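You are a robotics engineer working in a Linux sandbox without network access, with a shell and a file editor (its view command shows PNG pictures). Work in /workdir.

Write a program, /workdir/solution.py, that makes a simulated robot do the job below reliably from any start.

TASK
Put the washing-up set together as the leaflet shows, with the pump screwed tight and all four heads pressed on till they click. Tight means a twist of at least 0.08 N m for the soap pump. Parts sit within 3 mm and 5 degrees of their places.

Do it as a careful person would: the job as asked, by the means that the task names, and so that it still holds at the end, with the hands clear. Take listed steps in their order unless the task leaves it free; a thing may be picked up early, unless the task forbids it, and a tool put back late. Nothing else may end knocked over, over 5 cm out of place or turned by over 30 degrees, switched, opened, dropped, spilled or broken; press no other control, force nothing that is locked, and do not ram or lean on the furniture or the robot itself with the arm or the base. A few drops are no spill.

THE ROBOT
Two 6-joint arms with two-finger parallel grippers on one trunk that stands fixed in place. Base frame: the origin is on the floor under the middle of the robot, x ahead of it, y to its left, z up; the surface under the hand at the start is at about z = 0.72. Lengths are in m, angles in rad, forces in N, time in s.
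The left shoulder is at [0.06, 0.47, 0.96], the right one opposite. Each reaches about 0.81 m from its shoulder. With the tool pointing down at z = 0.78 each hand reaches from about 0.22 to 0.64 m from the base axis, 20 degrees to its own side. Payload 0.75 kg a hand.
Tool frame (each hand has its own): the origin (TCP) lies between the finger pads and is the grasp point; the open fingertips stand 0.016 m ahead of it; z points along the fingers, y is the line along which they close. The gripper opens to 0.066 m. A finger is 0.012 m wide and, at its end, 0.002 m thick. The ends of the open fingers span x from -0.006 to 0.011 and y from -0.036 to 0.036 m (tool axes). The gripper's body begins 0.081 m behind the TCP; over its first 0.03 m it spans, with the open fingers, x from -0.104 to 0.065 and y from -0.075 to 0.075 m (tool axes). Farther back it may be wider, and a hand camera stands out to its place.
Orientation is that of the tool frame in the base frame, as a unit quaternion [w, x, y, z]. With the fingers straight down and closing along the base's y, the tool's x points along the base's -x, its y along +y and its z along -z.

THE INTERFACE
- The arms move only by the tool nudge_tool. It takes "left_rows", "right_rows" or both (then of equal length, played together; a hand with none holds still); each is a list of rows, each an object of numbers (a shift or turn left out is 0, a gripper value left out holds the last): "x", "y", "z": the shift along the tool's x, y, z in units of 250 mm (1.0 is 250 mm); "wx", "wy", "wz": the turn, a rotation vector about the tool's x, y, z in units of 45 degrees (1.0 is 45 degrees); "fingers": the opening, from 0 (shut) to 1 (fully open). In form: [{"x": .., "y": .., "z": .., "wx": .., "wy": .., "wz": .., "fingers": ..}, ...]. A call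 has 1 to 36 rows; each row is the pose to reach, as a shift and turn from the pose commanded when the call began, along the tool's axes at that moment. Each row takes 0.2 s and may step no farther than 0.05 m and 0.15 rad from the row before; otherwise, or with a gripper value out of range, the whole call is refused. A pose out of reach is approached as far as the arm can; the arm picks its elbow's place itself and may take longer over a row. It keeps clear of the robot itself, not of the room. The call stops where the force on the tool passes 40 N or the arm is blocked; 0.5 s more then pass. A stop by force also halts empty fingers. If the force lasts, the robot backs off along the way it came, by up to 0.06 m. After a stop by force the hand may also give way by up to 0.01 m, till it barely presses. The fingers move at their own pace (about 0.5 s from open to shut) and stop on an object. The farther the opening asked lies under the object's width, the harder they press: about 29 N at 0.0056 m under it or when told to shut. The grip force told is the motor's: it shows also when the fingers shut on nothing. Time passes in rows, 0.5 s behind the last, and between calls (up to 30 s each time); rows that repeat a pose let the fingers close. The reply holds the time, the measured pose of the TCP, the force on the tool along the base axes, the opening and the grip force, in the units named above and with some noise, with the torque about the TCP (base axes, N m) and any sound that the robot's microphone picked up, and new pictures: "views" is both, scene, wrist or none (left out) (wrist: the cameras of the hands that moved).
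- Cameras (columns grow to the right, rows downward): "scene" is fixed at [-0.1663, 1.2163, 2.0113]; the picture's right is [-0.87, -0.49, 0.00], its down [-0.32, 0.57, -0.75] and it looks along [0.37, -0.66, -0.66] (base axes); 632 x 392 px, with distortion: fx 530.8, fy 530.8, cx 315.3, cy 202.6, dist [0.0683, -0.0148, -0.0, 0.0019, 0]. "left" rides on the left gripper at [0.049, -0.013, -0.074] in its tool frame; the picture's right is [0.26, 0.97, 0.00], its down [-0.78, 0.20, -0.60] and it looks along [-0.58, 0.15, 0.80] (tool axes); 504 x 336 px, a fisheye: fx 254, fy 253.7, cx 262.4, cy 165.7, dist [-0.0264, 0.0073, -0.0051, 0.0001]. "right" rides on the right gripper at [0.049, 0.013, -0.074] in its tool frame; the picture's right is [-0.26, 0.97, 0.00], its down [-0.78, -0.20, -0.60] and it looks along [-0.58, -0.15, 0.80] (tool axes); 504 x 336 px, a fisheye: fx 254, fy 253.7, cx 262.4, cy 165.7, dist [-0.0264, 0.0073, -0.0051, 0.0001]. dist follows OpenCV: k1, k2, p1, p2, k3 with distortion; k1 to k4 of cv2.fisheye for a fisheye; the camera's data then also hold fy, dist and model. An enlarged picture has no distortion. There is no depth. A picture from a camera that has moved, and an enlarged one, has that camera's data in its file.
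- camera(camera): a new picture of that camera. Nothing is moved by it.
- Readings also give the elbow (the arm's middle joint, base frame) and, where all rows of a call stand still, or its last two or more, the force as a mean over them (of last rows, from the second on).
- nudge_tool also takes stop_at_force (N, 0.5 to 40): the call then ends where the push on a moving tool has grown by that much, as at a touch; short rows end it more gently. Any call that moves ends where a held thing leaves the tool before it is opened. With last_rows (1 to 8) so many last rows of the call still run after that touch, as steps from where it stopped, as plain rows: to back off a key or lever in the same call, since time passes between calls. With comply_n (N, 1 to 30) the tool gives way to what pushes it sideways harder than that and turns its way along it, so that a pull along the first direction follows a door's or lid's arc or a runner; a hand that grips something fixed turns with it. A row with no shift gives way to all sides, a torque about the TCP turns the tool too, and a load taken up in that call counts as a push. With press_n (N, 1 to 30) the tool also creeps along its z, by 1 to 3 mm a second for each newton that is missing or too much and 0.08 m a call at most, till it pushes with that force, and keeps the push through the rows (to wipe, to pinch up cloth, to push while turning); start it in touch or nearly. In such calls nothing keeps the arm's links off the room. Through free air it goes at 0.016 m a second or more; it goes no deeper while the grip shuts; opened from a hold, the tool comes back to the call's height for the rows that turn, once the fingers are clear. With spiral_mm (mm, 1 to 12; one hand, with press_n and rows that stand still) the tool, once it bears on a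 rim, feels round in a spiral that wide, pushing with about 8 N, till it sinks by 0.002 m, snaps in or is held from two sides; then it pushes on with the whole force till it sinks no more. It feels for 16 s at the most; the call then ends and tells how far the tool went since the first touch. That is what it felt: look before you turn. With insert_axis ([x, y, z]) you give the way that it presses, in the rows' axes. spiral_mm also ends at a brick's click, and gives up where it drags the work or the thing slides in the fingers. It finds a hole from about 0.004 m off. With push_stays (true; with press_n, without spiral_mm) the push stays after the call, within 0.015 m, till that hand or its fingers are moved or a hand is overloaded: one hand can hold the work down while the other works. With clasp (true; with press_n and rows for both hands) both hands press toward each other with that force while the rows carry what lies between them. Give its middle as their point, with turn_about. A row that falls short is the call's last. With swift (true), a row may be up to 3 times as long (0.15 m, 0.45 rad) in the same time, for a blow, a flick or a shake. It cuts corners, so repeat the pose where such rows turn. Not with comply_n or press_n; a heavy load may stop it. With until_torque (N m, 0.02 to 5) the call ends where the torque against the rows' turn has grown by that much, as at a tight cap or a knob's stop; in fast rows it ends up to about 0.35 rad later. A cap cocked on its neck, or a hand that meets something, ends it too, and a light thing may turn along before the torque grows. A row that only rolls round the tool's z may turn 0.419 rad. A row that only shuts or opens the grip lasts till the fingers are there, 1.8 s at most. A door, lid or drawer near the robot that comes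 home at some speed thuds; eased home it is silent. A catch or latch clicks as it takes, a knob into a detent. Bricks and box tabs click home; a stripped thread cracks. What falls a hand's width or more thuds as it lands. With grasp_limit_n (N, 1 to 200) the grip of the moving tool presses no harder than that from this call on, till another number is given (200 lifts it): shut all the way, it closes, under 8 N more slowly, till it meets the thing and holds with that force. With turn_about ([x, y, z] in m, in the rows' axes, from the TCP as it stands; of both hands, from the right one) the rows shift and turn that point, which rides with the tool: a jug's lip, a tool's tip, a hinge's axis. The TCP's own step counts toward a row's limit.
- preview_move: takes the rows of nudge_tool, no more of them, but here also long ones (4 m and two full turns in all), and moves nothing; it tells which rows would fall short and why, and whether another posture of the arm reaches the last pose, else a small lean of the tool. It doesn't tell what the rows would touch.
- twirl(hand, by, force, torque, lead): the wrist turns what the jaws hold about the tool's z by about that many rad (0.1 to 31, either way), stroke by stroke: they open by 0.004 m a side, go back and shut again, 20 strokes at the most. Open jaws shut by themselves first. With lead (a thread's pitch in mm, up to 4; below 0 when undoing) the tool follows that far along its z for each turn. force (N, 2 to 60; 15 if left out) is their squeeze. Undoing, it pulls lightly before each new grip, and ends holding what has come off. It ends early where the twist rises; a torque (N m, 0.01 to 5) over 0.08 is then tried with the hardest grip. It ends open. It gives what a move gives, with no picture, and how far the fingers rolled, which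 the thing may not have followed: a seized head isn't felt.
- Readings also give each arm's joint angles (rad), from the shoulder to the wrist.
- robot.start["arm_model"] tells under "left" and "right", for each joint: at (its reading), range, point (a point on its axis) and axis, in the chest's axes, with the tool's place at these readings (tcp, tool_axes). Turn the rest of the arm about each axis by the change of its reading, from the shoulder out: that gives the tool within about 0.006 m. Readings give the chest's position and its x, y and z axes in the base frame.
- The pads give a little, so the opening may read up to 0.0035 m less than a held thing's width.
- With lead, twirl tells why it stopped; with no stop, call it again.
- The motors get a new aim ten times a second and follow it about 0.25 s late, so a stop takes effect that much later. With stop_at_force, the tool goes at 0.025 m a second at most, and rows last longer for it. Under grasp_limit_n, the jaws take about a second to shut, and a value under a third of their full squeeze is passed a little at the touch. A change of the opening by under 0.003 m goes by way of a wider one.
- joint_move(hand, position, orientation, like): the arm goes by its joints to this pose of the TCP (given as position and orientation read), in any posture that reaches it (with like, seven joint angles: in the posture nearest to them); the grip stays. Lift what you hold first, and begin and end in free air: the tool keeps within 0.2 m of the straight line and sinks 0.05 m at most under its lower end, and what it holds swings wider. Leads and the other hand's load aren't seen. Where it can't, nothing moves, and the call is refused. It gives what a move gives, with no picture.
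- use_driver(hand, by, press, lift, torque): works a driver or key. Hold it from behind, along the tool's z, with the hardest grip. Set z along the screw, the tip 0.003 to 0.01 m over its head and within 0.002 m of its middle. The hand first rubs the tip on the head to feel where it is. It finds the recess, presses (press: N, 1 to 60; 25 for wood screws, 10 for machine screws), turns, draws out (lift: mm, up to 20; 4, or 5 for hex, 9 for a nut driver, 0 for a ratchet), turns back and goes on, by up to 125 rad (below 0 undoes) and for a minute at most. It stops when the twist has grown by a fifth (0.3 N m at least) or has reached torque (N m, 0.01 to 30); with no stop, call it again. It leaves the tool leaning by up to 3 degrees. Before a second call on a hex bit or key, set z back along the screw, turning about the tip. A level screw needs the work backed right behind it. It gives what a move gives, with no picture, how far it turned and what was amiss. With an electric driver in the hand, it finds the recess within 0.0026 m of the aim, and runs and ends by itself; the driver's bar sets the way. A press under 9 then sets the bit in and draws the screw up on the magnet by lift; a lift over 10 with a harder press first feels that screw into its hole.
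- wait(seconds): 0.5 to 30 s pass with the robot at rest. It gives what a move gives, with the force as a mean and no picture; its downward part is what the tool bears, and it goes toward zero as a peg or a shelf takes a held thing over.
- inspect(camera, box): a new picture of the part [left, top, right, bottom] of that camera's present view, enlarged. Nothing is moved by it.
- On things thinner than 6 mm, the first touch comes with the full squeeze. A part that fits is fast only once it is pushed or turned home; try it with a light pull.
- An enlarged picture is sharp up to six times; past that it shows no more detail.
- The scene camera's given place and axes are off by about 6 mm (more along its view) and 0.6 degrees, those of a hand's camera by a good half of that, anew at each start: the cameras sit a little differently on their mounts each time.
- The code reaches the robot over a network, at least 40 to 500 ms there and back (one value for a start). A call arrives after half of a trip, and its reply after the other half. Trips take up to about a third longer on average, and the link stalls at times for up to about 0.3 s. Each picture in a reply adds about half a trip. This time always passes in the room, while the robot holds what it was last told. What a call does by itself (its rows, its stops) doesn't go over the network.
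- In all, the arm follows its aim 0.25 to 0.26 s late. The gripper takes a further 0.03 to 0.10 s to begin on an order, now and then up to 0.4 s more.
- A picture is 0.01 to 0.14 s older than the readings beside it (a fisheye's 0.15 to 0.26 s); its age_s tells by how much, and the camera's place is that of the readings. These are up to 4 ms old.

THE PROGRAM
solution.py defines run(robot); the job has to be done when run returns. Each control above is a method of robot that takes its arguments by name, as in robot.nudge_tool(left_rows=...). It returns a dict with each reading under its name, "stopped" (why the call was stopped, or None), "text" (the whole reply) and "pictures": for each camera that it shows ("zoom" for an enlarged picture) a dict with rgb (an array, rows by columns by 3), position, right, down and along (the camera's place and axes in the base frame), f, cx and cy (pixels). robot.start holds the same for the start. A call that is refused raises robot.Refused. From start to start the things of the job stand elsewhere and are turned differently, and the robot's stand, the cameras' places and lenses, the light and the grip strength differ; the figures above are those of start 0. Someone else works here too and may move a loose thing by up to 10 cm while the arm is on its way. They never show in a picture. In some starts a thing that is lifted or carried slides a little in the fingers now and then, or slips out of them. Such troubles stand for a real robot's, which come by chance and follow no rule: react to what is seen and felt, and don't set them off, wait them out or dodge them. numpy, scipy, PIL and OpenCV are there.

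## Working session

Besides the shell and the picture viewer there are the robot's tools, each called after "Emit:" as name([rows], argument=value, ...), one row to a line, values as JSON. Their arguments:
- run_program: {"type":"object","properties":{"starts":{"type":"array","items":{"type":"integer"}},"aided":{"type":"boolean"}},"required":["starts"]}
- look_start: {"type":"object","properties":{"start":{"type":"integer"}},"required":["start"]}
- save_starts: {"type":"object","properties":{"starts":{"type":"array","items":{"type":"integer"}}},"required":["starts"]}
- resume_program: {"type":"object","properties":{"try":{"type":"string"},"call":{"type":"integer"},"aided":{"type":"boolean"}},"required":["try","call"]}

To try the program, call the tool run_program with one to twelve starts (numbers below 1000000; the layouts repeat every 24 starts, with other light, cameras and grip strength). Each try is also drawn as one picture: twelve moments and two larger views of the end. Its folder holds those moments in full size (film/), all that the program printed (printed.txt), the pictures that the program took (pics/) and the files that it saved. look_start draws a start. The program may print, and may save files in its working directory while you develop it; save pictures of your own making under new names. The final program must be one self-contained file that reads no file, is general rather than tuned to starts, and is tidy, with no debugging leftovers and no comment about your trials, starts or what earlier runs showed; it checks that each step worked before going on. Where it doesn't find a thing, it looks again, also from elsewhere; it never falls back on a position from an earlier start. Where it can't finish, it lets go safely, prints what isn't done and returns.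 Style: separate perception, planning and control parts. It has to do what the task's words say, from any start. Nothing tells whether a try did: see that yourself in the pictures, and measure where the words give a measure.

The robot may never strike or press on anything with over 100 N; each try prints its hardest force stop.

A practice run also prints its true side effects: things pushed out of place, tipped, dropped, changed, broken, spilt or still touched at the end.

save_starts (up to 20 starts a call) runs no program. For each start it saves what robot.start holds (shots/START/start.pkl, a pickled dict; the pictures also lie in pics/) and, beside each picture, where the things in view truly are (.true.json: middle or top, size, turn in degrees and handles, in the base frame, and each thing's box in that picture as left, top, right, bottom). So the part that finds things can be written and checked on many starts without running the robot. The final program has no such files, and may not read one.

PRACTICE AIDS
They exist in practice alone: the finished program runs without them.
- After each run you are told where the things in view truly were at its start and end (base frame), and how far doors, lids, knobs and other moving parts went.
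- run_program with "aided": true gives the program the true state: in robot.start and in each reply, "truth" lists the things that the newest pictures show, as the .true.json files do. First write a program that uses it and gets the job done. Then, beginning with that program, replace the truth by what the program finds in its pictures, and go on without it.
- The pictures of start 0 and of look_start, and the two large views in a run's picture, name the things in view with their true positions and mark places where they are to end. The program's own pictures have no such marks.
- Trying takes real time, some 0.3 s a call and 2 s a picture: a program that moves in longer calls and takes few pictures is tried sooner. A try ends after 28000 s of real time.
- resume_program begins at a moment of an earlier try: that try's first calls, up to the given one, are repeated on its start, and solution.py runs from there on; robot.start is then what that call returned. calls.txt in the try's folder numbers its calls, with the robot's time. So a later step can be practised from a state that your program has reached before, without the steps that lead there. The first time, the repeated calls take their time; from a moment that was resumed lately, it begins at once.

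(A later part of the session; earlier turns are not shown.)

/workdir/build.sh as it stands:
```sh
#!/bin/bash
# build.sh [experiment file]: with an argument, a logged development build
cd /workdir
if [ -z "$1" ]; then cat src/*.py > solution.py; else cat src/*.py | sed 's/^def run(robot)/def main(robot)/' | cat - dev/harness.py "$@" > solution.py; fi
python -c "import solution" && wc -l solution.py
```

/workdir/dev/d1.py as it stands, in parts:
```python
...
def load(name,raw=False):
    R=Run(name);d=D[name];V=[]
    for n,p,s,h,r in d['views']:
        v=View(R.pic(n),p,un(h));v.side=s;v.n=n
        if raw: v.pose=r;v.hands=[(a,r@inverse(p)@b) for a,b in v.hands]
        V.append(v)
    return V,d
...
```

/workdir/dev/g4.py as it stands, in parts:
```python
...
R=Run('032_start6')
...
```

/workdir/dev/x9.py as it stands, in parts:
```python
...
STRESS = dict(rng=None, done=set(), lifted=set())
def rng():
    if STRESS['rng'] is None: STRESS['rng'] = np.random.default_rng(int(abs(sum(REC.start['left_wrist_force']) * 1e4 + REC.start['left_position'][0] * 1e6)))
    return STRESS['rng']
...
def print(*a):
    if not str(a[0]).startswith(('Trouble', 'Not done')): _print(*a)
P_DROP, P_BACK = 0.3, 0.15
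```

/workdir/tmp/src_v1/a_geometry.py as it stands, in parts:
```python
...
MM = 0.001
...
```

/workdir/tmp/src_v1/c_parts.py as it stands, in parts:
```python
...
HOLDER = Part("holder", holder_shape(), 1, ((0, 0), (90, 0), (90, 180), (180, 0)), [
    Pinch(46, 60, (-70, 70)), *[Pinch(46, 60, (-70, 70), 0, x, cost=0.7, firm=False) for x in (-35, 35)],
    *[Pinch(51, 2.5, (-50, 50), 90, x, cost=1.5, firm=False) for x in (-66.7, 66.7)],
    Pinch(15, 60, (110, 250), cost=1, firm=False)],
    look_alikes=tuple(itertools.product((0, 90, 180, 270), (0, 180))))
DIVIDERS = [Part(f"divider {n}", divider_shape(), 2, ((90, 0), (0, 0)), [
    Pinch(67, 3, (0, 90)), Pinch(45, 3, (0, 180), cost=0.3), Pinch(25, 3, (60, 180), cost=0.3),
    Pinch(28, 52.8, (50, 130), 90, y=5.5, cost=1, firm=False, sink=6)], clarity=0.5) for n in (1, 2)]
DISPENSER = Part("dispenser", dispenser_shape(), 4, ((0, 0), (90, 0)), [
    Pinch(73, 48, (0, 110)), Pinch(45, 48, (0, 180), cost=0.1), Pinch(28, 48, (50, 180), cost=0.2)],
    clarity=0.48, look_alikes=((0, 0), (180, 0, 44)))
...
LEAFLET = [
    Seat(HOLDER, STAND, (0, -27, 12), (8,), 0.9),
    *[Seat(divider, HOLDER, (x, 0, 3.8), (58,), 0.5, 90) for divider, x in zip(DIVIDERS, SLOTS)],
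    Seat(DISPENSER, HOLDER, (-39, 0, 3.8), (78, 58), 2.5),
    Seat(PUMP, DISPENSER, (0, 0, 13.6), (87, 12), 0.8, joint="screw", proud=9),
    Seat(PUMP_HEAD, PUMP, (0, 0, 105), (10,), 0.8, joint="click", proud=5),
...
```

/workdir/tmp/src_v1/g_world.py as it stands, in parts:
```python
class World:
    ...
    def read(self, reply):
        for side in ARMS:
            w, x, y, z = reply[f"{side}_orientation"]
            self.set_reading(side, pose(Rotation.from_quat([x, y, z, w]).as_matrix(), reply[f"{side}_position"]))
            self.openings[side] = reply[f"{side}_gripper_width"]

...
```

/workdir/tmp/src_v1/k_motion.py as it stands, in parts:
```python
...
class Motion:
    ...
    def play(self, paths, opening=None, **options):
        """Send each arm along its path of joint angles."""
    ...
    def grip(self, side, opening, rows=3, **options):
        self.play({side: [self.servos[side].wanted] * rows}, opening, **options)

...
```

Emit:
run_program(starts=[75,76,77,78,79,80,81,82,83,84], aided=true)

```text
start 75: the program ran to its end; ended at 1456 s after 1005 calls; force stops 0; side effects: none; picture: runs/039_start75/film.png
truly, at the start (base frame, m): stone sink stand middle [0.547, -0.007, 0.748], turned -54.0 degrees; white sponge holder middle [0.714, 0.305, 0.758], turned -45.0 degrees; green divider middle [0.442, 0.225, 0.768], turned -90.0 degrees; green divider middle [0.502, 0.225, 0.768], turned -90.0 degrees; green soap dispenser middle [0.292, 0.174, 0.77], turned -110.0 degrees; pink sponge block middle [0.326, 0.266, 0.743], turned 84.0 degrees; blue scouring block middle [0.343, 0.42, 0.734], turned 15.0 degrees; teal tipped brush handle middle [0.645, -0.385, 0.784], turned -90.0 degrees; orange tipped brush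 handle middle [0.645, -0.225, 0.784], turned -90.0 degrees; purple tipped brush handle middle [0.645, -0.305, 0.784], turned -90.0 degrees; soap pump middle [0.413, 0.333, 0.743], turned 120.0 degrees; pump head middle [0.548, 0.463, 0.73], turned 70.0 degrees; teal bottle brush head middle [0.381, -0.135, 0.755], turned 5.0 degrees; orange pot brush head middle [0.466, -0.299, 0.754], turned 111.0 degrees; purple sponge head middle [0.395, -0.249, 0.753], turned 129.0 degrees; beech drying board middle [0.55, 0.295, 0.749], turned -90.0 degrees
truly, at the end (base frame, m): stone sink stand middle [0.341, -0.005, 0.748], turned -44.0 degrees; white sponge holder middle [0.323, -0.025, 0.763], turned -44.0 degrees; green divider middle [0.343, -0.044, 0.775], turned 46.0 degrees; green divider middle [0.315, -0.017, 0.775], turned -134.0 degrees; green soap dispenser middle [0.295, 0.002, 0.786], turned -134.0 degrees; pink sponge block middle [0.329, -0.029, 0.778], turned 136.0 degrees; blue scouring block middle [0.357, -0.057, 0.778], turned -44.0 degrees; teal tipped brush handle middle [0.325, 0.073, 0.795], turned -45.0 degrees; orange tipped brush handle middle [0.373, 0.027, 0.795], turned -1.0 degrees; purple tipped brush handle middle [0.42, -0.017, 0.795], turned -42.0 degrees; soap pump middle [0.295, 0.002, 0.807], turned 123.0 degrees; pump head middle [0.288, -0.005, 0.864], turned -44.0 degrees; teal bottle brush head middle [0.326, 0.073, 0.875], turned -26.0 degrees; orange pot brush head middle [0.373, 0.028, 0.866], turned -128.0 degrees; purple sponge head middle [0.42, -0.017, 0.873], turned 144.0 degrees; walnut drying board middle [0.55, -0.305, 0.737], turned -90.0 degrees
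The pink block sits 2.4 mm and 1.6 degrees from its place.
The washing-up set is put together.
calls 1005 real 2203 in calls 1895 cpu 171 MB 243

start 76: the program ran to its end; ended at 1855 s after 1098 calls; force stops 0; side effects: none; picture: runs/039_start76/film.png
truly, at the start (base frame, m): stone sink stand middle [0.548, -0.112, 0.748], turned 90.0 degrees; white sponge holder middle [0.684, 0.244, 0.76], turned -113.0 degrees; green divider middle [0.443, 0.125, 0.768], turned -90.0 degrees; green divider middle [0.502, 0.125, 0.768], turned -90.0 degrees; green soap dispenser middle [0.585, 0.085, 0.779], turned 68.0 degrees; pink sponge block middle [0.426, -0.067, 0.762], turned 79.0 degrees; blue scouring block middle [0.312, 0.294, 0.762], turned -41.0 degrees; teal tipped brush handle middle [0.645, -0.485, 0.784], turned -90.0 degrees; orange tipped brush handle middle [0.645, -0.325, 0.784], turned -90.0 degrees; purple tipped brush handle middle [0.645, -0.405, 0.784], turned -90.0 degrees; soap pump middle [0.482, 0.209, 0.744], turned -57.0 degrees; pump head middle [0.653, -0.096, 0.73], turned -168.0 degrees; teal bottle brush head middle [0.772, -0.345, 0.738], turned 102.0 degrees; orange pot brush head middle [0.497, -0.344, 0.754], turned 139.0 degrees; purple sponge head middle [0.347, -0.056, 0.753], turned -20.0 degrees; walnut drying board middle [0.55, -0.405, 0.737], turned -90.0 degrees
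truly, at the end (base frame, m): stone sink stand middle [0.306, 0.022, 0.748], turned 56.0 degrees; white sponge holder middle [0.328, 0.007, 0.763], turned 55.0 degrees; green divider middle [0.344, 0.029, 0.775], turned -35.0 degrees; green divider middle [0.322, -0.002, 0.775], turned -35.0 degrees; green soap dispenser middle [0.306, -0.026, 0.786], turned -34.0 degrees; pink sponge block middle [0.333, 0.014, 0.778], turned 55.0 degrees; blue scouring block middle [0.356, 0.046, 0.778], turned -125.0 degrees; teal tipped brush handle middle [0.232, -0.006, 0.795], turned -17.0 degrees; orange tipped brush handle middle [0.268, 0.047, 0.795], turned -65.0 degrees; purple tipped brush handle middle [0.305, 0.101, 0.795], turned -14.0 degrees; soap pump middle [0.306, -0.026, 0.807], turned 40.0 degrees; pump head middle [0.315, -0.032, 0.864], turned 56.0 degrees; teal bottle brush head middle [0.232, -0.006, 0.875], turned 101.0 degrees; orange pot brush head middle [0.268, 0.047, 0.865], turned -173.0 degrees; purple sponge head middle [0.305, 0.102, 0.873], turned 35.0 degrees; walnut drying board middle [0.55, -0.405, 0.737], turned -90.0 degrees
The washing-up set is put together.
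calls 1098 real 2673 in calls 2304 cpu 225 MB 268

start 77: the program ran to its end; ended at 1634 s after 1050 calls; force stops 0; side effects: none; picture: runs/039_start77/film.png
truly, at the start (base frame, m): stone sink stand middle [0.562, -0.031, 0.748], turned -66.0 degrees; white sponge holder middle [0.623, 0.421, 0.76], turned 97.0 degrees; green divider middle [0.442, 0.225, 0.768], turned -90.0 degrees; green divider middle [0.502, 0.225, 0.768], turned -90.0 degrees; green soap dispenser middle [0.358, 0.101, 0.77], turned -80.0 degrees; pink sponge block middle [0.364, 0.181, 0.762], turned -80.0 degrees; blue scouring block middle [0.363, 0.376, 0.734], turned -66.0 degrees; teal tipped brush handle middle [0.645, -0.385, 0.784], turned -90.0 degrees; orange tipped brush handle middle [0.645, -0.225, 0.784], turned -90.0 degrees; purple tipped brush handle middle [0.645, -0.305, 0.784], turned -90.0 degrees; soap pump middle [0.37, 0.03, 0.735], turned -32.0 degrees; pump head middle [0.544, 0.135, 0.73], turned 1.0 degrees; teal bottle brush head middle [0.348, -0.076, 0.755], turned -43.0 degrees; orange pot brush head middle [0.457, -0.252, 0.754], turned -153.0 degrees; purple sponge head middle [0.586, -0.362, 0.762], turned -4.0 degrees; beech drying board middle [0.55, 0.295, 0.749], turned -90.0 degrees
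truly, at the end (base frame, m): stone sink stand middle [0.341, -0.004, 0.748], turned -62.0 degrees; white sponge holder middle [0.317, -0.016, 0.763], turned -63.0 degrees; green divider middle [0.33, -0.041, 0.775], turned -153.0 degrees; green divider middle [0.311, -0.006, 0.775], turned -153.0 degrees; green soap dispenser middle [0.299, 0.018, 0.786], turned -63.0 degrees; pink sponge block middle [0.321, -0.023, 0.778], turned -63.0 degrees; blue scouring block middle [0.339, -0.056, 0.778], turned -62.0 degrees; teal tipped brush handle middle [0.35, 0.075, 0.795], turned -52.0 degrees; orange tipped brush handle middle [0.38, 0.017, 0.795], turned -28.0 degrees; purple tipped brush handle middle [0.41, -0.04, 0.795], turned -48.0 degrees; soap pump middle [0.299, 0.018, 0.807], turned -133.0 degrees; pump head middle [0.289, 0.014, 0.864], turned -63.0 degrees; teal bottle brush head middle [0.351, 0.075, 0.875], turned 0.0 degrees; orange pot brush head middle [0.38, 0.017, 0.865], turned -114.0 degrees; purple sponge head middle [0.41, -0.04, 0.873], turned 75.0 degrees; walnut drying board middle [0.55, -0.305, 0.737], turned -90.0 degrees
The washing-up set is put together.
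calls 1050 real 2428 in calls 2102 cpu 187 MB 239

start 78: the program ran to its end; ended at 1633 s after 1006 calls; force stops 0; side effects: none; picture: runs/039_start78/film.png
truly, at the start (base frame, m): stone sink stand middle [0.524, -0.054, 0.748], turned 1.0 degrees; white sponge holder middle [0.703, 0.334, 0.759], turned -11.0 degrees; green divider middle [0.443, 0.225, 0.768], turned -90.0 degrees; green divider middle [0.502, 0.225, 0.768], turned -90.0 degrees; green soap dispenser middle [0.338, 0.282, 0.77], turned -14.0 degrees; pink sponge block middle [0.321, 0.162, 0.762], turned 151.0 degrees; blue scouring block middle [0.43, 0.363, 0.771], turned -141.0 degrees; teal tipped brush handle middle [0.645, -0.385, 0.784], turned -90.0 degrees; orange tipped brush handle middle [0.645, -0.225, 0.784], turned -90.0 degrees; purple tipped brush handle middle [0.645, -0.305, 0.784], turned -90.0 degrees; soap pump middle [0.499, 0.148, 0.735], turned -71.0 degrees; pump head middle [0.465, 0.086, 0.73], turned 165.0 degrees; teal bottle brush head middle [0.423, -0.269, 0.764], turned 70.0 degrees; orange pot brush head middle [0.477, -0.462, 0.745], turned -54.0 degrees; purple sponge head middle [0.371, -0.041, 0.753], turned -68.0 degrees; walnut drying board middle [0.55, -0.305, 0.737], turned -90.0 degrees
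truly, at the end (base frame, m): stone sink stand middle [0.323, 0.025, 0.748], turned 8.0 degrees; white sponge holder middle [0.327, -0.002, 0.763], turned 8.0 degrees; green divider middle [0.355, 0.001, 0.775], turned -82.0 degrees; green divider middle [0.316, -0.003, 0.775], turned -82.0 degrees; green soap dispenser middle [0.289, -0.006, 0.786], turned 8.0 degrees; pink sponge block middle [0.335, 0.0, 0.778], turned -172.0 degrees; blue scouring block middle [0.374, 0.005, 0.778], turned -172.0 degrees; teal tipped brush handle middle [0.253, 0.061, 0.795], turned 2.0 degrees; orange tipped brush handle middle [0.317, 0.071, 0.795], turned -52.0 degrees; purple tipped brush handle middle [0.381, 0.08, 0.796], turned -58.0 degrees; soap pump middle [0.289, -0.006, 0.807], turned -33.0 degrees; pump head middle [0.29, -0.016, 0.864], turned 8.0 degrees; teal bottle brush head middle [0.253, 0.061, 0.875], turned 76.0 degrees; orange pot brush head middle [0.318, 0.071, 0.866], turned 130.0 degrees; purple sponge head middle [0.381, 0.08, 0.873], turned 174.0 degrees; walnut drying board middle [0.55, -0.305, 0.737], turned -90.0 degrees
The washing-up set is put together.
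calls 1006 real 2313 in calls 1975 cpu 184 MB 237

start 79: the program ran to its end; ended at 1580 s after 1049 calls; force stops 0; side effects: none; picture: runs/039_start79/film.png
truly, at the start (base frame, m): stone sink stand middle [0.419, -0.053, 0.748], turned -25.0 degrees; white sponge holder middle [0.666, 0.346, 0.76], turned -179.0 degrees; green divider middle [0.443, 0.175, 0.768], turned -90.0 degrees; green divider middle [0.502, 0.175, 0.768], turned -90.0 degrees; green soap dispenser middle [0.328, 0.106, 0.77], turned 160.0 degrees; pink sponge block middle [0.354, 0.27, 0.762], turned 71.0 degrees; blue scouring block middle [0.551, 0.176, 0.771], turned -94.0 degrees; teal tipped brush handle middle [0.645, -0.435, 0.784], turned -90.0 degrees; orange tipped brush handle middle [0.645, -0.275, 0.784], turned -90.0 degrees; purple tipped brush handle middle [0.645, -0.355, 0.784], turned -90.0 degrees; soap pump middle [0.736, 0.28, 0.735], turned 135.0 degrees; pump head middle [0.431, 0.398, 0.729], turned 159.0 degrees; teal bottle brush head middle [0.73, -0.325, 0.755], turned -102.0 degrees; orange pot brush head middle [0.528, -0.338, 0.754], turned -73.0 degrees; purple sponge head middle [0.656, -0.588, 0.753], turned -81.0 degrees; wooden tray middle [0.45, 0.798, 0.737], turned -90.0 degrees
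truly, at the end (base frame, m): stone sink stand middle [0.337, 0.016, 0.748], turned 8.0 degrees; white sponge holder middle [0.341, -0.01, 0.763], turned 7.0 degrees; green divider middle [0.33, -0.011, 0.775], turned -83.0 degrees; green divider middle [0.368, -0.006, 0.775], turned -83.0 degrees; green soap dispenser middle [0.303, -0.017, 0.786], turned -173.0 degrees; pink sponge block middle [0.349, -0.009, 0.778], turned 7.0 degrees; blue scouring block middle [0.387, -0.004, 0.778], turned 7.0 degrees; teal tipped brush handle middle [0.267, 0.052, 0.795], turned -41.0 degrees; orange tipped brush handle middle [0.331, 0.061, 0.795], turned -50.0 degrees; purple tipped brush handle middle [0.395, 0.07, 0.795], turned -45.0 degrees; soap pump middle [0.303, -0.017, 0.807], turned 23.0 degrees; pump head middle [0.304, -0.027, 0.864], turned 8.0 degrees; teal bottle brush head middle [0.267, 0.052, 0.875], turned -95.0 degrees; orange pot brush head middle [0.332, 0.062, 0.866], turned -108.0 degrees; purple sponge head middle [0.395, 0.07, 0.873], turned 63.0 degrees; walnut drying board middle [0.55, -0.355, 0.737], turned -90.0 degrees
Trouble: the teal head is not seen in the hand.
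The washing-up set is put together.
calls 1049 real 2318 in calls 1991 cpu 185 MB 265

start 80: the program ran to its end; ended at 1370 s after 951 calls; force stops 0; side effects: none; picture: runs/039_start80/film.png
truly, at the start (base frame, m): stone sink stand middle [0.402, -0.087, 0.748], turned -96.0 degrees; white sponge holder middle [0.642, 0.129, 0.76], turned -36.0 degrees; green divider middle [0.493, 0.175, 0.768], turned -90.0 degrees; green divider middle [0.552, 0.175, 0.768], turned -90.0 degrees; green soap dispenser middle [0.706, 0.355, 0.779], turned -59.0 degrees; pink sponge block middle [0.646, 0.461, 0.762], turned 78.0 degrees; blue scouring block middle [0.403, 0.291, 0.734], turned -125.0 degrees; teal tipped brush handle middle [0.695, -0.435, 0.784], turned -90.0 degrees; orange tipped brush handle middle [0.695, -0.275, 0.784], turned -90.0 degrees; purple tipped brush handle middle [0.695, -0.355, 0.784], turned -90.0 degrees; soap pump middle [0.568, 0.017, 0.735], turned -23.0 degrees; pump head middle [0.467, 0.063, 0.73], turned -30.0 degrees; teal bottle brush head middle [0.533, -0.282, 0.764], turned -108.0 degrees; orange pot brush head middle [0.57, -0.531, 0.745], turned -17.0 degrees; purple sponge head middle [0.797, -0.402, 0.753], turned -132.0 degrees; wooden tray middle [0.5, 0.798, 0.737], turned -90.0 degrees
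truly, at the end (base frame, m): stone sink stand middle [0.314, -0.013, 0.748], turned -85.0 degrees; white sponge holder middle [0.286, -0.016, 0.763], turned -85.0 degrees; green divider middle [0.289, -0.044, 0.775], turned 5.0 degrees; green divider middle [0.284, -0.005, 0.775], turned 5.0 degrees; green soap dispenser middle [0.282, 0.021, 0.786], turned -174.0 degrees; pink sponge block middle [0.288, -0.024, 0.778], turned 95.0 degrees; blue scouring block middle [0.291, -0.063, 0.778], turned 95.0 degrees; teal tipped brush handle middle [0.352, 0.056, 0.795], turned -12.0 degrees; orange tipped brush handle middle [0.358, -0.009, 0.795], turned -16.0 degrees; purple tipped brush handle middle [0.364, -0.073, 0.795], turned -60.0 degrees; soap pump middle [0.282, 0.021, 0.807], turned -120.0 degrees; pump head middle [0.272, 0.02, 0.864], turned -85.0 degrees; teal bottle brush head middle [0.352, 0.056, 0.875], turned -42.0 degrees; orange pot brush head middle [0.358, -0.009, 0.865], turned 59.0 degrees; purple sponge head middle [0.364, -0.073, 0.873], turned -24.0 degrees; walnut drying board middle [0.6, -0.355, 0.737], turned -90.0 degrees
The washing-up set is put together.
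calls 951 real 1999 in calls 1680 cpu 180 MB 266

start 81: the program ran to its end; ended at 1519 s after 1089 calls; force stops 0; side effects: none; picture: runs/039_start81/film.png
truly, at the start (base frame, m): stone sink stand middle [0.474, -0.072, 0.748], turned 6.0 degrees; white sponge holder middle [0.757, 0.248, 0.758], turned -18.0 degrees; green divider middle [0.493, 0.175, 0.768], turned -90.0 degrees; green divider middle [0.552, 0.175, 0.768], turned -90.0 degrees; green soap dispenser middle [0.354, 0.128, 0.77], turned -145.0 degrees; pink sponge block middle [0.587, 0.306, 0.771], turned 28.0 degrees; blue scouring block middle [0.4, 0.299, 0.734], turned -52.0 degrees; teal tipped brush handle middle [0.695, -0.435, 0.784], turned -90.0 degrees; orange tipped brush handle middle [0.695, -0.275, 0.784], turned -90.0 degrees; purple tipped brush handle middle [0.695, -0.355, 0.784], turned -90.0 degrees; soap pump middle [0.672, 0.364, 0.744], turned -32.0 degrees; pump head middle [0.429, 0.06, 0.73], turned 91.0 degrees; teal bottle brush head middle [0.602, -0.341, 0.764], turned 30.0 degrees; orange pot brush head middle [0.44, -0.275, 0.745], turned 8.0 degrees; purple sponge head middle [0.654, -0.522, 0.753], turned -144.0 degrees; walnut drying board middle [0.6, -0.355, 0.737], turned -90.0 degrees
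truly, at the end (base frame, m): stone sink stand middle [0.343, 0.01, 0.748], turned 28.0 degrees; white sponge holder middle [0.355, -0.014, 0.763], turned 27.0 degrees; green divider middle [0.379, -0.002, 0.775], turned -62.0 degrees; green divider middle [0.345, -0.019, 0.775], turned -63.0 degrees; green soap dispenser middle [0.322, -0.033, 0.786], turned -62.0 degrees; pink sponge block middle [0.363, -0.011, 0.778], turned -152.0 degrees; blue scouring block middle [0.397, 0.007, 0.778], turned -153.0 degrees; teal tipped brush handle middle [0.264, 0.019, 0.795], turned -31.0 degrees; orange tipped brush handle middle [0.322, 0.05, 0.795], turned -90.0 degrees; purple tipped brush handle middle [0.379, 0.08, 0.795], turned -48.0 degrees; soap pump middle [0.322, -0.033, 0.807], turned 62.0 degrees; pump head middle [0.327, -0.042, 0.864], turned 28.0 degrees; teal bottle brush head middle [0.264, 0.02, 0.875], turned 88.0 degrees; orange pot brush head middle [0.322, 0.05, 0.866], turned 54.0 degrees; purple sponge head middle [0.38, 0.081, 0.873], turned -75.0 degrees; walnut drying board middle [0.6, -0.355, 0.737], turned -90.0 degrees
The washing-up set is put together.
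calls 1089 real 2429 in calls 2062 cpu 203 MB 248

start 82: the program ran to its end; ended at 1635 s after 994 calls; force stops 0; side effects: none; picture: runs/039_start82/film.png
truly, at the start (base frame, m): stone sink stand middle [0.531, -0.003, 0.748], turned -3.0 degrees; white sponge holder middle [0.56, 0.465, 0.757], turned -88.0 degrees; green divider middle [0.443, 0.225, 0.768], turned -90.0 degrees; green divider middle [0.502, 0.225, 0.768], turned -90.0 degrees; green soap dispenser middle [0.49, 0.09, 0.759], turned -93.0 degrees; pink sponge block middle [0.366, 0.257, 0.734], turned -114.0 degrees; blue scouring block middle [0.295, 0.169, 0.762], turned -101.0 degrees; teal tipped brush handle middle [0.645, -0.385, 0.784], turned -90.0 degrees; orange tipped brush handle middle [0.645, -0.225, 0.784], turned -90.0 degrees; purple tipped brush handle middle [0.645, -0.305, 0.784], turned -90.0 degrees; soap pump middle [0.637, 0.447, 0.735], turned -156.0 degrees; pump head middle [0.579, 0.23, 0.739], turned 63.0 degrees; teal bottle brush head middle [0.38, -0.232, 0.755], turned 30.0 degrees; orange pot brush head middle [0.621, -0.48, 0.745], turned -140.0 degrees; purple sponge head middle [0.524, -0.472, 0.753], turned -114.0 degrees; walnut drying board middle [0.55, -0.305, 0.737], turned -90.0 degrees
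truly, at the end (base frame, m): stone sink stand middle [0.328, 0.015, 0.748], turned -4.0 degrees; white sponge holder middle [0.325, -0.012, 0.763], turned -5.0 degrees; green divider middle [0.353, -0.014, 0.775], turned -95.0 degrees; green divider middle [0.314, -0.01, 0.775], turned -95.0 degrees; green soap dispenser middle [0.287, -0.009, 0.786], turned -5.0 degrees; pink sponge block middle [0.334, -0.012, 0.778], turned 174.0 degrees; blue scouring block middle [0.372, -0.016, 0.778], turned 175.0 degrees; teal tipped brush handle middle [0.266, 0.065, 0.795], turned -17.0 degrees; orange tipped brush handle middle [0.332, 0.06, 0.795], turned -76.0 degrees; purple tipped brush handle middle [0.396, 0.056, 0.795], turned -50.0 degrees; soap pump middle [0.287, -0.009, 0.807], turned -51.0 degrees; pump head middle [0.286, -0.019, 0.864], turned -4.0 degrees; teal bottle brush head middle [0.267, 0.065, 0.875], turned 99.0 degrees; orange pot brush head middle [0.332, 0.06, 0.866], turned -21.0 degrees; purple sponge head middle [0.397, 0.057, 0.873], turned -48.0 degrees; beech drying board middle [0.55, 0.295, 0.749], turned -90.0 degrees
The washing-up set is put together.
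calls 994 real 2296 in calls 2010 cpu 162 MB 232

start 83: the program ran to its end; ended at 1548 s after 1047 calls; force stops 0; side effects: none; picture: runs/039_start83/film.png
truly, at the start (base frame, m): stone sink stand middle [0.542, -0.017, 0.748], turned 77.0 degrees; white sponge holder middle [0.715, 0.32, 0.757], turned 116.0 degrees; green divider middle [0.443, 0.225, 0.768], turned -90.0 degrees; green divider middle [0.502, 0.225, 0.768], turned -90.0 degrees; green soap dispenser middle [0.324, 0.325, 0.744], turned 12.0 degrees; pink sponge block middle [0.34, 0.017, 0.762], turned 86.0 degrees; blue scouring block middle [0.412, 0.088, 0.762], turned 86.0 degrees; teal tipped brush handle middle [0.645, -0.385, 0.784], turned -90.0 degrees; orange tipped brush handle middle [0.645, -0.225, 0.784], turned -90.0 degrees; purple tipped brush handle middle [0.645, -0.305, 0.784], turned -90.0 degrees; soap pump middle [0.566, 0.137, 0.734], turned -41.0 degrees; pump head middle [0.577, 0.456, 0.73], turned 15.0 degrees; teal bottle brush head middle [0.626, -0.456, 0.755], turned -179.0 degrees; orange pot brush head middle [0.506, -0.345, 0.754], turned 170.0 degrees; purple sponge head middle [0.433, -0.37, 0.762], turned 104.0 degrees; walnut drying board middle [0.55, -0.305, 0.737], turned -90.0 degrees
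truly, at the end (base frame, m): stone sink stand middle [0.328, 0.03, 0.748], turned 81.0 degrees; white sponge holder middle [0.355, 0.027, 0.763], turned 81.0 degrees; green divider middle [0.354, 0.016, 0.775], turned -9.0 degrees; green divider middle [0.36, 0.054, 0.775], turned -9.0 degrees; green soap dispenser middle [0.35, -0.012, 0.786], turned 82.0 degrees; pink sponge block middle [0.357, 0.035, 0.778], turned 80.0 degrees; blue scouring block middle [0.363, 0.073, 0.778], turned 81.0 degrees; teal tipped brush handle middle [0.273, -0.027, 0.795], turned -30.0 degrees; orange tipped brush handle middle [0.284, 0.037, 0.795], turned -51.0 degrees; purple tipped brush handle middle [0.294, 0.102, 0.795], turned -40.0 degrees; soap pump middle [0.35, -0.012, 0.807], turned -23.0 degrees; pump head middle [0.36, -0.013, 0.864], turned 81.0 degrees; teal bottle brush head middle [0.273, -0.027, 0.875], turned -103.0 degrees; orange pot brush head middle [0.284, 0.037, 0.865], turned -125.0 degrees; purple sponge head middle [0.294, 0.102, 0.873], turned -163.0 degrees; walnut drying board middle [0.55, -0.305, 0.737], turned -90.0 degrees
The washing-up set is put together.
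calls 1047 real 2246 in calls 1921 cpu 193 MB 245

start 84: the program ran to its end; ended at 1515 s after 1042 calls; force stops 0; side effects: none; picture: runs/039_start84/film.png
truly, at the start (base frame, m): stone sink stand middle [0.453, -0.134, 0.748], turned -81.0 degrees; white sponge holder middle [0.635, 0.225, 0.76], turned -94.0 degrees; green divider middle [0.493, 0.125, 0.768], turned -90.0 degrees; green divider middle [0.552, 0.125, 0.768], turned -90.0 degrees; green soap dispenser middle [0.542, 0.398, 0.744], turned 159.0 degrees; pink sponge block middle [0.327, 0.189, 0.762], turned 87.0 degrees; blue scouring block middle [0.481, 0.244, 0.771], turned 102.0 degrees; teal tipped brush handle middle [0.695, -0.485, 0.784], turned -90.0 degrees; orange tipped brush handle middle [0.695, -0.325, 0.784], turned -90.0 degrees; purple tipped brush handle middle [0.695, -0.405, 0.784], turned -90.0 degrees; soap pump middle [0.415, 0.13, 0.735], turned -113.0 degrees; pump head middle [0.442, 0.068, 0.73], turned 5.0 degrees; teal bottle brush head middle [0.461, -0.318, 0.764], turned -52.0 degrees; orange pot brush head middle [0.598, -0.317, 0.754], turned 91.0 degrees; purple sponge head middle [0.755, -0.526, 0.753], turned -102.0 degrees; walnut drying board middle [0.6, -0.405, 0.737], turned -90.0 degrees
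truly, at the end (base frame, m): stone sink stand middle [0.319, -0.016, 0.748], turned -58.0 degrees; white sponge holder middle [0.297, -0.03, 0.763], turned -59.0 degrees; green divider middle [0.311, -0.054, 0.775], turned -149.0 degrees; green divider middle [0.291, -0.021, 0.775], turned -149.0 degrees; green soap dispenser middle [0.276, 0.001, 0.786], turned 121.0 degrees; pink sponge block middle [0.301, -0.038, 0.778], turned 121.0 degrees; blue scouring block middle [0.321, -0.071, 0.778], turned 121.0 degrees; teal tipped brush handle middle [0.324, 0.063, 0.795], turned -57.0 degrees; orange tipped brush handle middle [0.358, 0.008, 0.795], turned -15.0 degrees; purple tipped brush handle middle [0.391, -0.047, 0.795], turned -36.0 degrees; soap pump middle [0.276, 0.001, 0.807], turned -27.0 degrees; pump head middle [0.267, -0.004, 0.864], turned -59.0 degrees; teal bottle brush head middle [0.324, 0.063, 0.875], turned 53.0 degrees; orange pot brush head middle [0.358, 0.008, 0.866], turned 165.0 degrees; purple sponge head middle [0.392, -0.047, 0.873], turned 18.0 degrees; walnut drying board middle [0.6, -0.405, 0.737], turned -90.0 degrees
Trouble: the pump head is not where it was.
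The washing-up set is put together.
calls 1042 real 2259 in calls 1889 cpu 218 MB 253
```

```bash
cd /workdir && python dev/sc.py '039*'; grep -h "pink" runs/039_start75/notes.txt | grep "CHECK\|FITTED\|ADJUST\|PLAN\|STATE" | cut -c1-150; grep -c ADJUST runs/039*/notes.txt | tr '\n' ' '
```

```text
039_start75 pink sponge block 1.5 | purple tipped brush handle 1.3 | purple sponge head 1.3 | angle 1 []
039_start76 green divider 1.1 | blue scouring block 1.1 | purple sponge head 0.9 | angle 2 []
039_start77 blue scouring block FLIP 2.7 | green divider 1.4 | pump head 1.3 | angle 1 ['blue scouring block FLIP']
039_start78 orange pot brush head 2.0 | purple tipped brush handle 1.7 | pump head 1.5 | angle 2 []
039_start79 orange pot brush head 2.0 | green divider 1.3 | green soap dispenser 1.2 | angle 1 []
039_start80 green soap dispenser 3.0 | soap pump 3.0 | pump head 2.9 | angle 2 ['blue scouring block FLIP']
039_start81 green divider 1.9 | blue scouring block FLIP 1.6 | pink sponge block 1.2 | angle 1 ['blue scouring block FLIP']
039_start82 purple sponge head 1.9 | blue scouring block 1.7 | green divider 1.6 | angle 2 ['pink sponge block FLIP']
039_start83 pump head 1.8 | green soap dispenser 1.6 | soap pump 1.6 | angle 1 []
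039_start84 green soap dispenser 1.9 | soap pump 1.9 | pump head 1.3 | angle 1 []
[653] STATE pink block cpu 119 real 1367
[658] PLAN pink block exact 1.9 l p[ 0  0 13] a110 t20
[719] FITTED pink block [-1.1  0.9 -0.1] [-0.2 -0.  -0. ]
[733] CHECK pink block 2 [-1.2  0.7 -0. ] [-0.3  0.   0.2]
[1000] CHECK pink block 2 [-2.3  1.2 -0.5] [-0.2  1.8  0.4]
[1004] CHECK pink block 2 [-2.1  1.1 -0.2] [-0.   1.6  0.3]
[1004] PLAN pink block exact none
runs/039_start75/notes.txt:1 runs/039_start76/notes.txt:1 runs/039_start77/notes.txt:1 runs/039_start78/notes.txt:1 runs/039_start79/notes.txt:1 runs/039_start80/notes.txt:1 runs/039_start81/notes.txt:1 runs/039_start82/notes.txt:1 runs/039_start83/notes.txt:1 runs/039_start84/notes.txt:1 
```

```bash
cd /workdir && cat > dev/sc4.py <<'EOF'
# last estimate against truth for the roomy parts
import sys,pickle,glob,os,re,numpy as np
np.set_printoptions(precision=1,suppress=True)
G={'holder':('white sponge holder',(0,-27)),'dispenser':('green soap dispenser',(-39,-27)),'blue block':('blue scouring block',(47.5,-27)),'pink block':('pink sponge block',(8.5,-27))}
E={n:[] for n in G}
def loc(S,t):
    a=np.radians(S['yaw']);R=np.array([[np.cos(a),np.sin(a)],[-np.sin(a),np.cos(a)]]);return R@np.subtract(t['centre'],S['centre'])[:2]*1000
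for pat in sys.argv[1:]:
  for d in sorted(glob.glob('/workdir/runs/'+pat)):
    N=open(d+'/notes.txt').read()
    if 'is put together' not in open(d+'/printed.txt').read()+N: continue
    T={}
    for e in pickle.load(open(d+'/log.pkl','rb')):
        if e[0]=='call' and e[4].get('truth'): T.update({t['name']:t for t in e[4]['truth']})
    for k,(n,g) in G.items():
        m=re.findall(r'(?:CHECK|FITTED) '+k+r'(?: \d)? \[([^\]]*)\]',N); est=np.array(m[-1].split(),float)[:2]
        s=loc(T['stone sink stand'],T[n])-g; h=loc(T['white sponge holder'],T[n])-g-(0,27) if k!='holder' else s
        E[k].append(np.r_[est,h,s])
        if np.hypot(*s)>2.3: print(os.path.basename(d),k,'est',est,'holder',h,'stand',s,'adj',N.count('ADJUST '+k))
np.set_printoptions(precision=2)
for n,e in E.items():
    e=np.array(e);d=e[:,2:4]-e[:,:2]
    print(f'{n:12}',len(e),'est',e[:,:2].mean(0),e[:,:2].std(0),'true-est',d.mean(0),d.std(0))
EOF
python dev/sc4.py '03[34579]*'; grep -h "ADJUST" runs/03[79]*/notes.txt | cut -d' ' -f2- | sort | uniq -c; grep "dispenser\|TIGHT" runs/039_start80/notes.txt | grep "CHECK\|FITTED\|ADJUST\|TIGHT" | cut -c1-150; python - <<'EOF'
import pickle
L=pickle.load(open('/workdir/runs/039_start80/log.pkl','rb'))
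e=[e for e in L if e[0]=='call' and e[4].get('truth')][-1]
print(e[1],e[2],e[3]); print(e[4]['truth'][:3])
EOF
```

```text
033_start10 blue block est [-0.4  0.1] holder [-1.5  0.4] stand [-2.4 -0.6] adj 0
033_start12 pink block est [0.2 1.6] holder [0.6 1.5] stand [-1.   2.6] adj 1
033_start14 dispenser est [ 2.  -0.9] holder [ 1.4 -0.7] stand [ 2.1 -1.8] adj 6
033_start16 pink block est [-1.4 -0.2] holder [-1.3 -0. ] stand [-2.3 -1.3] adj 0
034_start25 dispenser est [-0.3 -0.7] holder [-1.1 -0.5] stand [-1.7 -1.7] adj 1
035_start26 blue block est [-1.4  0.6] holder [-1.2  1. ] stand [-2.2  0.8] adj 0
035_start29 dispenser est [-0.2 -1.6] holder [ 1.5 -0.7] stand [ 1.5 -2. ] adj 1
037_start61 blue block est [-1.1 -1. ] holder [-2.  -1.7] stand [-2.  -1.2] adj 1
039_start77 blue block est [-0.9  1.3] holder [-1.9  1.4] stand [-2.5  0.8] adj 0
039_start80 dispenser est [ 1.4 -0.1] holder [ 1.8 -0.8] stand [ 2.3 -1.9] adj 1
holder       42 est [ 0.14 -0.04] [0.55 0.59] true-est [-0.35  0.01] [0.71 0.9 ]
dispenser    42 est [ 0.22 -0.39] [0.88 0.73] true-est [0.1  0.08] [0.56 0.58]
blue block   42 est [-0.19  0.04] [0.67 0.52] true-est [-0.31  0.12] [0.5  0.55]
pink block   42 est [-0.12 -0.1 ] [0.81 0.74] true-est [-0.09  0.22] [0.58 0.6 ]
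      3 ADJUST blue block
     20 ADJUST dispenser
[295] FITTED dispenser [-0.8  0.4 -0.9] [-0.4 -0.3 -0.6]
[471] TIGHT [-0.3 -0.8 -0.3] [-1.   0.8  0. ] [-0.7 -2.1 -0.9] [-0.4 -0.5 -8.7]
[476] CHECK dispenser 2 [ 0.4 -0.9 -0.2] [-0.4 -0.2 -8.2]
[480] CHECK dispenser 2 [ 0.4 -0.7 -0.1] [-0.4 -0.2 -8.3]
[488] ADJUST dispenser
[504] FITTED dispenser [-0.4  0.2 -0.6] [-0.2 -0.6  0.4]
[546] CHECK dispenser 2 [ 1.3 -0.3 -0.1] [-0.2 -0.5  0.7]
[671] CHECK dispenser 2 [ 1.5  0.1 -1.1] [-0.2 -0.4  0.8]
[937] CHECK dispenser 2 [ 1.2 -0.2 -2.6] [-0.3 -0.1  1.3]
[941] CHECK dispenser 2 [ 1.4 -0.1 -0.4] [-0.5 -0.2  0.6]
951 nudge_tool {'right_rows': [{'x': 0.012741070584624259, 'y': 0.05032308287561582, 'z': -0.11117985633835392, 'wx': 0.10596486714624977, 'wy': 0.019828273354444714, 'wz': 0.06756209999571652}, {'x': 0.03993836387479455, 'y': 0.07757618380362263, 'z': -0.20034163732365817, 'wx': 0.19856900600263921, 'wy': 0.04027473302894286, 'wz': 0.149830088991057}, {'x': 0.07065596750522118, 'y': 0.10671009134869358, 'z': -0.2893427242362332, 'wx': 0.29522616856006223, 'wy': 0.05267889990291467, 'wz': 0.2355293898293456}, {'x': 0.10477307810024383, 'y': 0.1380627696948007, 'z': -0.37798504359030805, 'wx': 0.39533796801411547, 'wy': 0.05673205764805487, 'wz': 0.3243896148328059}, {'x': 0.14217309978634973, 'y': 0.171972438553482, 'z': -0.46603670625920746, 'wx': 0.49832020325285936, 'wy': 0.05216852797090741, 'wz': 0.41610996140194395}, {'x': 0.18274101044392266, 'y': 0.20877174288937983, 'z': -0.5532297293451407, 'wx': 0.603605458765403, 'wy': 0.038759776270602925, 'wz': 0.5103605782578888}, {'x': 0.22636052402362794, 'y': 0.24878169872573208, 'z': -0.6392586237038973, 'wx': 0.7106446762910219, 'wy': 0.016308535397247664, 'wz': 0.6067833417897147}, {'x': 0.2729111365434016, 'y':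 0.29230550010282075, 'z': -0.7237798955366319, 'wx': 0.8189077883769377, 'wy': -0.015356922801234978, 'wz': 0.7049919879451413}, {'x': 0.3222651448900946, 'y': 0.339622277868072, 'z': -0.8064124939851567, 'wx': 0.9278835028774621, 'wy': -0.05638826224900102, 'wz': 0.8045715496556397}, {'x': 0.3742847272524161, 'y': 0.3909809052907758, 'z': -0.8867392196440615, 'wx': 1.0370783206507297, 'wy': -0.10692221667014755, 'wz': 0.9050770502749353}, {'x': 0.4288191719358274, 'y': 0.4465939484135124, 'z': -0.9643090916058812, 'wx': 1.1460148575671742, 'wy': -0.1670853086789197, 'wz': 1.0060314001246882}, {'x': 0.4857023375122702, 'y': 0.5066318604920763, 'z': -1.038640653359872, 'wx': 1.2542295275182218, 'wy': -0.236998085744022, 'wz': 1.106922436266153}, {'x': 0.5447504218241714, 'y': 0.5712175197727107, 'z': -1.1092261808448445, 'wx': 1.3612696262759685, 'wy': -0.3167788030853519, 'wz': 1.2071990354214865}, {'x': 0.5447504218241714, 'y': 0.5712175197727107, 'z': -1.1092261808448445, 'wx': 1.3612696262759685, 'wy': -0.3167788030853519, 'wz': 1.2071990354214865}]}
[{'name': 'stone sink stand', 'centre': [0.314, -0.013, 0.748], 'size': [0.2, 0.14, 0.055], 'yaw': -85.0, 'tilt': 0, 'foot_top_z': [0.72, 0.775]}, {'name': 'white sponge holder', 'centre': [0.286, -0.016, 0.763], 'size': [0.136, 0.06, 0.062], 'yaw': -85.0, 'tilt': 0, 'foot_top_z': [0.732, 0.794]}, {'name': 'green divider', 'centre': [0.289, -0.044, 0.775], 'size': [0.053, 0.003, 0.078], 'yaw': 5.0, 'tilt': 0, 'foot_top_z': [0.736, 0.814]}]
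```

```bash
cd /workdir && cat dev/x9.py; cat dev/x6.py; grep -h "left the tool" runs/0{2[5-9],3[0-5],37,39}*/notes.txt | wc -l; grep -l "left the tool" runs/0{2[5-9],3[0-5],37,39}*/notes.txt | tr '\n' ' '; ls -d runs/0{2[5-9],3[0-5],37,39}* | wc -l
```

```text
# stress test: injected drops; a failed seat is skipped
hook(Job, 'finish', before=lambda s: save_state(s, 'end'))
STRESS = dict(rng=None, done=set(), lifted=set())
def rng():
    if STRESS['rng'] is None: STRESS['rng'] = np.random.default_rng(int(abs(sum(REC.start['left_wrist_force']) * 1e4 + REC.start['left_position'][0] * 1e6)))
    return STRESS['rng']
_travel = Motion.travel
def travel(self, goals, opening=None):
    side = next(iter(goals)); part = self.world.held.get(side)
    if part and part not in STRESS['done']:
        STRESS['done'].add(part)
        if rng().random() < P_DROP:
            path = plan_route(self.world, Relief(self.world), side, goals[side], True)
            if path is not None:
                k = max(2, int(len(path) * rng().random())); self.play({side: list(path[:k])})
                note('INJECT drop', part.name, k, len(path), (self.world.middle(part) / MM).round())
                self.grip(side, self.world.openings[side] + 12 * MM); self.grip(side, 0)
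                note('INJECT fell', [(t['centre'], t.get('tilt')) for t in REC.truth.get(TRUE_NAMES[part.name], [])])
                raise Trouble('injected drop')
    return _travel(self, goals, opening)
Motion.travel = travel
_lift = Hands._lift
def lift(self, side, part, height):
    if part not in STRESS['lifted']:
        STRESS['lifted'].add(part)
        if rng().random() < P_BACK:
            note('INJECT put back', part.name); self._as_expected = lambda *a: False
            try: return _lift(self, side, part, height)
            finally: del self._as_expected
    return _lift(self, side, part, height)
Hands._lift = lift
_complete = Job.complete
def complete(self, seat):
    if seat.on is not STAND and not self.world.in_seat(SEATS[seat.on]): return note('SKIPPED', seat.part.name)
    try: _complete(self, seat)
    except Trouble as t:
        note('FAILED', seat.part.name, t); _print('FAILED', seat.part.name, t)
        for part in list(self.world.held.values()):
            with suppress(Trouble): self.attempt(self.clear_away, part, [self.world.pose(STAND)], tries=1)
Job.complete = complete
_inspect = Job.inspect
Job.inspect = lambda s, seat, limit: _inspect(s, seat, limit) if s.world.in_seat(seat) else None
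_print = print
def print(*a):
    if not str(a[0]).startswith(('Trouble', 'Not done')): _print(*a)
P_DROP, P_BACK = 0.3, 0.15
hook(Job, 'finish', before=lambda s: save_state(s, 'end'))
17
runs/025_start0/notes.txt runs/028_start17/notes.txt runs/032_start13/notes.txt runs/032_start8/notes.txt runs/033_start10/notes.txt runs/033_start11/notes.txt runs/035_start28/notes.txt runs/037_start61/notes.txt 66
```

```bash
cd /workdir && for f in $(grep -l "left the tool" runs/0{2[5-9],3[0-5],37,39}*/notes.txt); do echo $f; grep "left the tool\|STATE\|HANDOVER\|Giving" $f | grep -B1 "left the tool\|Giving" | grep -v "^--" | cut -c1-75 | sed 's/cpu.*//; s/TROUBLE a move ended early: stopped//' | tr '\n' ' '; echo; done; grep -h "TROUBLE" runs/03[34579]*/notes.txt | cut -d' ' -f3- | cut -c1-50 | sort | uniq -c | sort -rn | head -30
```

```text
runs/025_start0/notes.txt
[388] TEXT nudge_tool stopped in row 3 (left hand): the held thing left the [388]  in row 3 (left hand): the held th <run_path>.Trouble: a move ended early: stopped in row 3 (left hand): the h 
runs/028_start17/notes.txt
[310] STATE pump  [325] TEXT nudge_tool stopped in row 2 (left hand): the held thing left the [325]  in row 2 (left hand): the held th 
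runs/032_start13/notes.txt
[147] STATE holder  [195] TEXT nudge_tool stopped in row 1 (left hand): the held thing left the [195]  in row 1 (left hand): the held th 
runs/032_start8/notes.txt
[118] STATE holder  [137] TEXT nudge_tool stopped in row 8 (left hand): the held thing left the [137]  in row 8 (left hand): the held th 
runs/033_start10/notes.txt
[177] STATE holder  [194] TEXT nudge_tool stopped in row 21 (left hand): the held thing left th [194]  in row 21 (left hand): the held t 
runs/033_start11/notes.txt
[153] STATE holder  [201] TEXT nudge_tool stopped in row 15 (left hand): the held thing left th [201]  in row 15 (left hand): the held t 
runs/035_start28/notes.txt
[333] STATE dispenser  [352] TEXT nudge_tool stopped in row 15 (left hand): the held thing left th [352]  in row 15 (left hand): the held t 
runs/037_start61/notes.txt
[184] STATE holder  [234] TEXT nudge_tool stopped in row 3 (left hand): the held thing left the [234]  in row 3 (left hand): the held th 
      7 there is no good grip for the blue block
      7 the pump was not found
      7 the blue block could not be fitted as it was held
      6 the pump cannot be gripped where it lies
      6 the dispenser was not found
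      2 the stand is not where it was
      2 the pink block is not seen in the hand
      2 a move ended early: stopped in row 15 (left hand):
      1 the teal head is not seen in the hand
      1 the teal head does not click
      1 the pump is not where it was
      1 the pump head is not where it was
      1 the orange head is not where it was
      1 the holder was not found
      1 an arm has no free way to where it should go
      1 a move ended early: stopped in row 3 (left hand): 
      1 a move ended early: stopped in row 21 (left hand):
```

```bash
cd /workdir && python - <<'EOF'
s=open('dev/x9.py').read()
s=s.replace("""    if part and part not in STRESS['done']:
        STRESS['done'].add(part)
        if rng().random() < P_DROP:
""","""    if part in QUOTA and QUOTA[part] > 0:
        if rng().random() < (0.7 if part is HOLDER else 0.5):
            QUOTA[part] -= 1
""").replace("""self.grip(side, self.world.openings[side] + 12 * MM); self.grip(side, 0)""","""self.play({side: list(path[k - 1:k + 3]) + list(path[k - 1:k + 3][-1:]) or [path[-1]]}, self.world.openings[side] + 12 * MM); self.grip(side, self.world.openings[side] + 12 * MM); self.grip(side, 0)""")
s=s.replace("P_DROP, P_BACK = 0.3, 0.15","P_BACK = 0.1\nQUOTA = {HOLDER: 3, DIVIDERS[0]: 1, DISPENSER: 1}\ndel LEAFLET[4:]")
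open('dev/x10.py','w').write(s)
EOF
export LAY=10; ./build.sh dev/hooks.py dev/x10.py
```

```text
3122 solution.py
```

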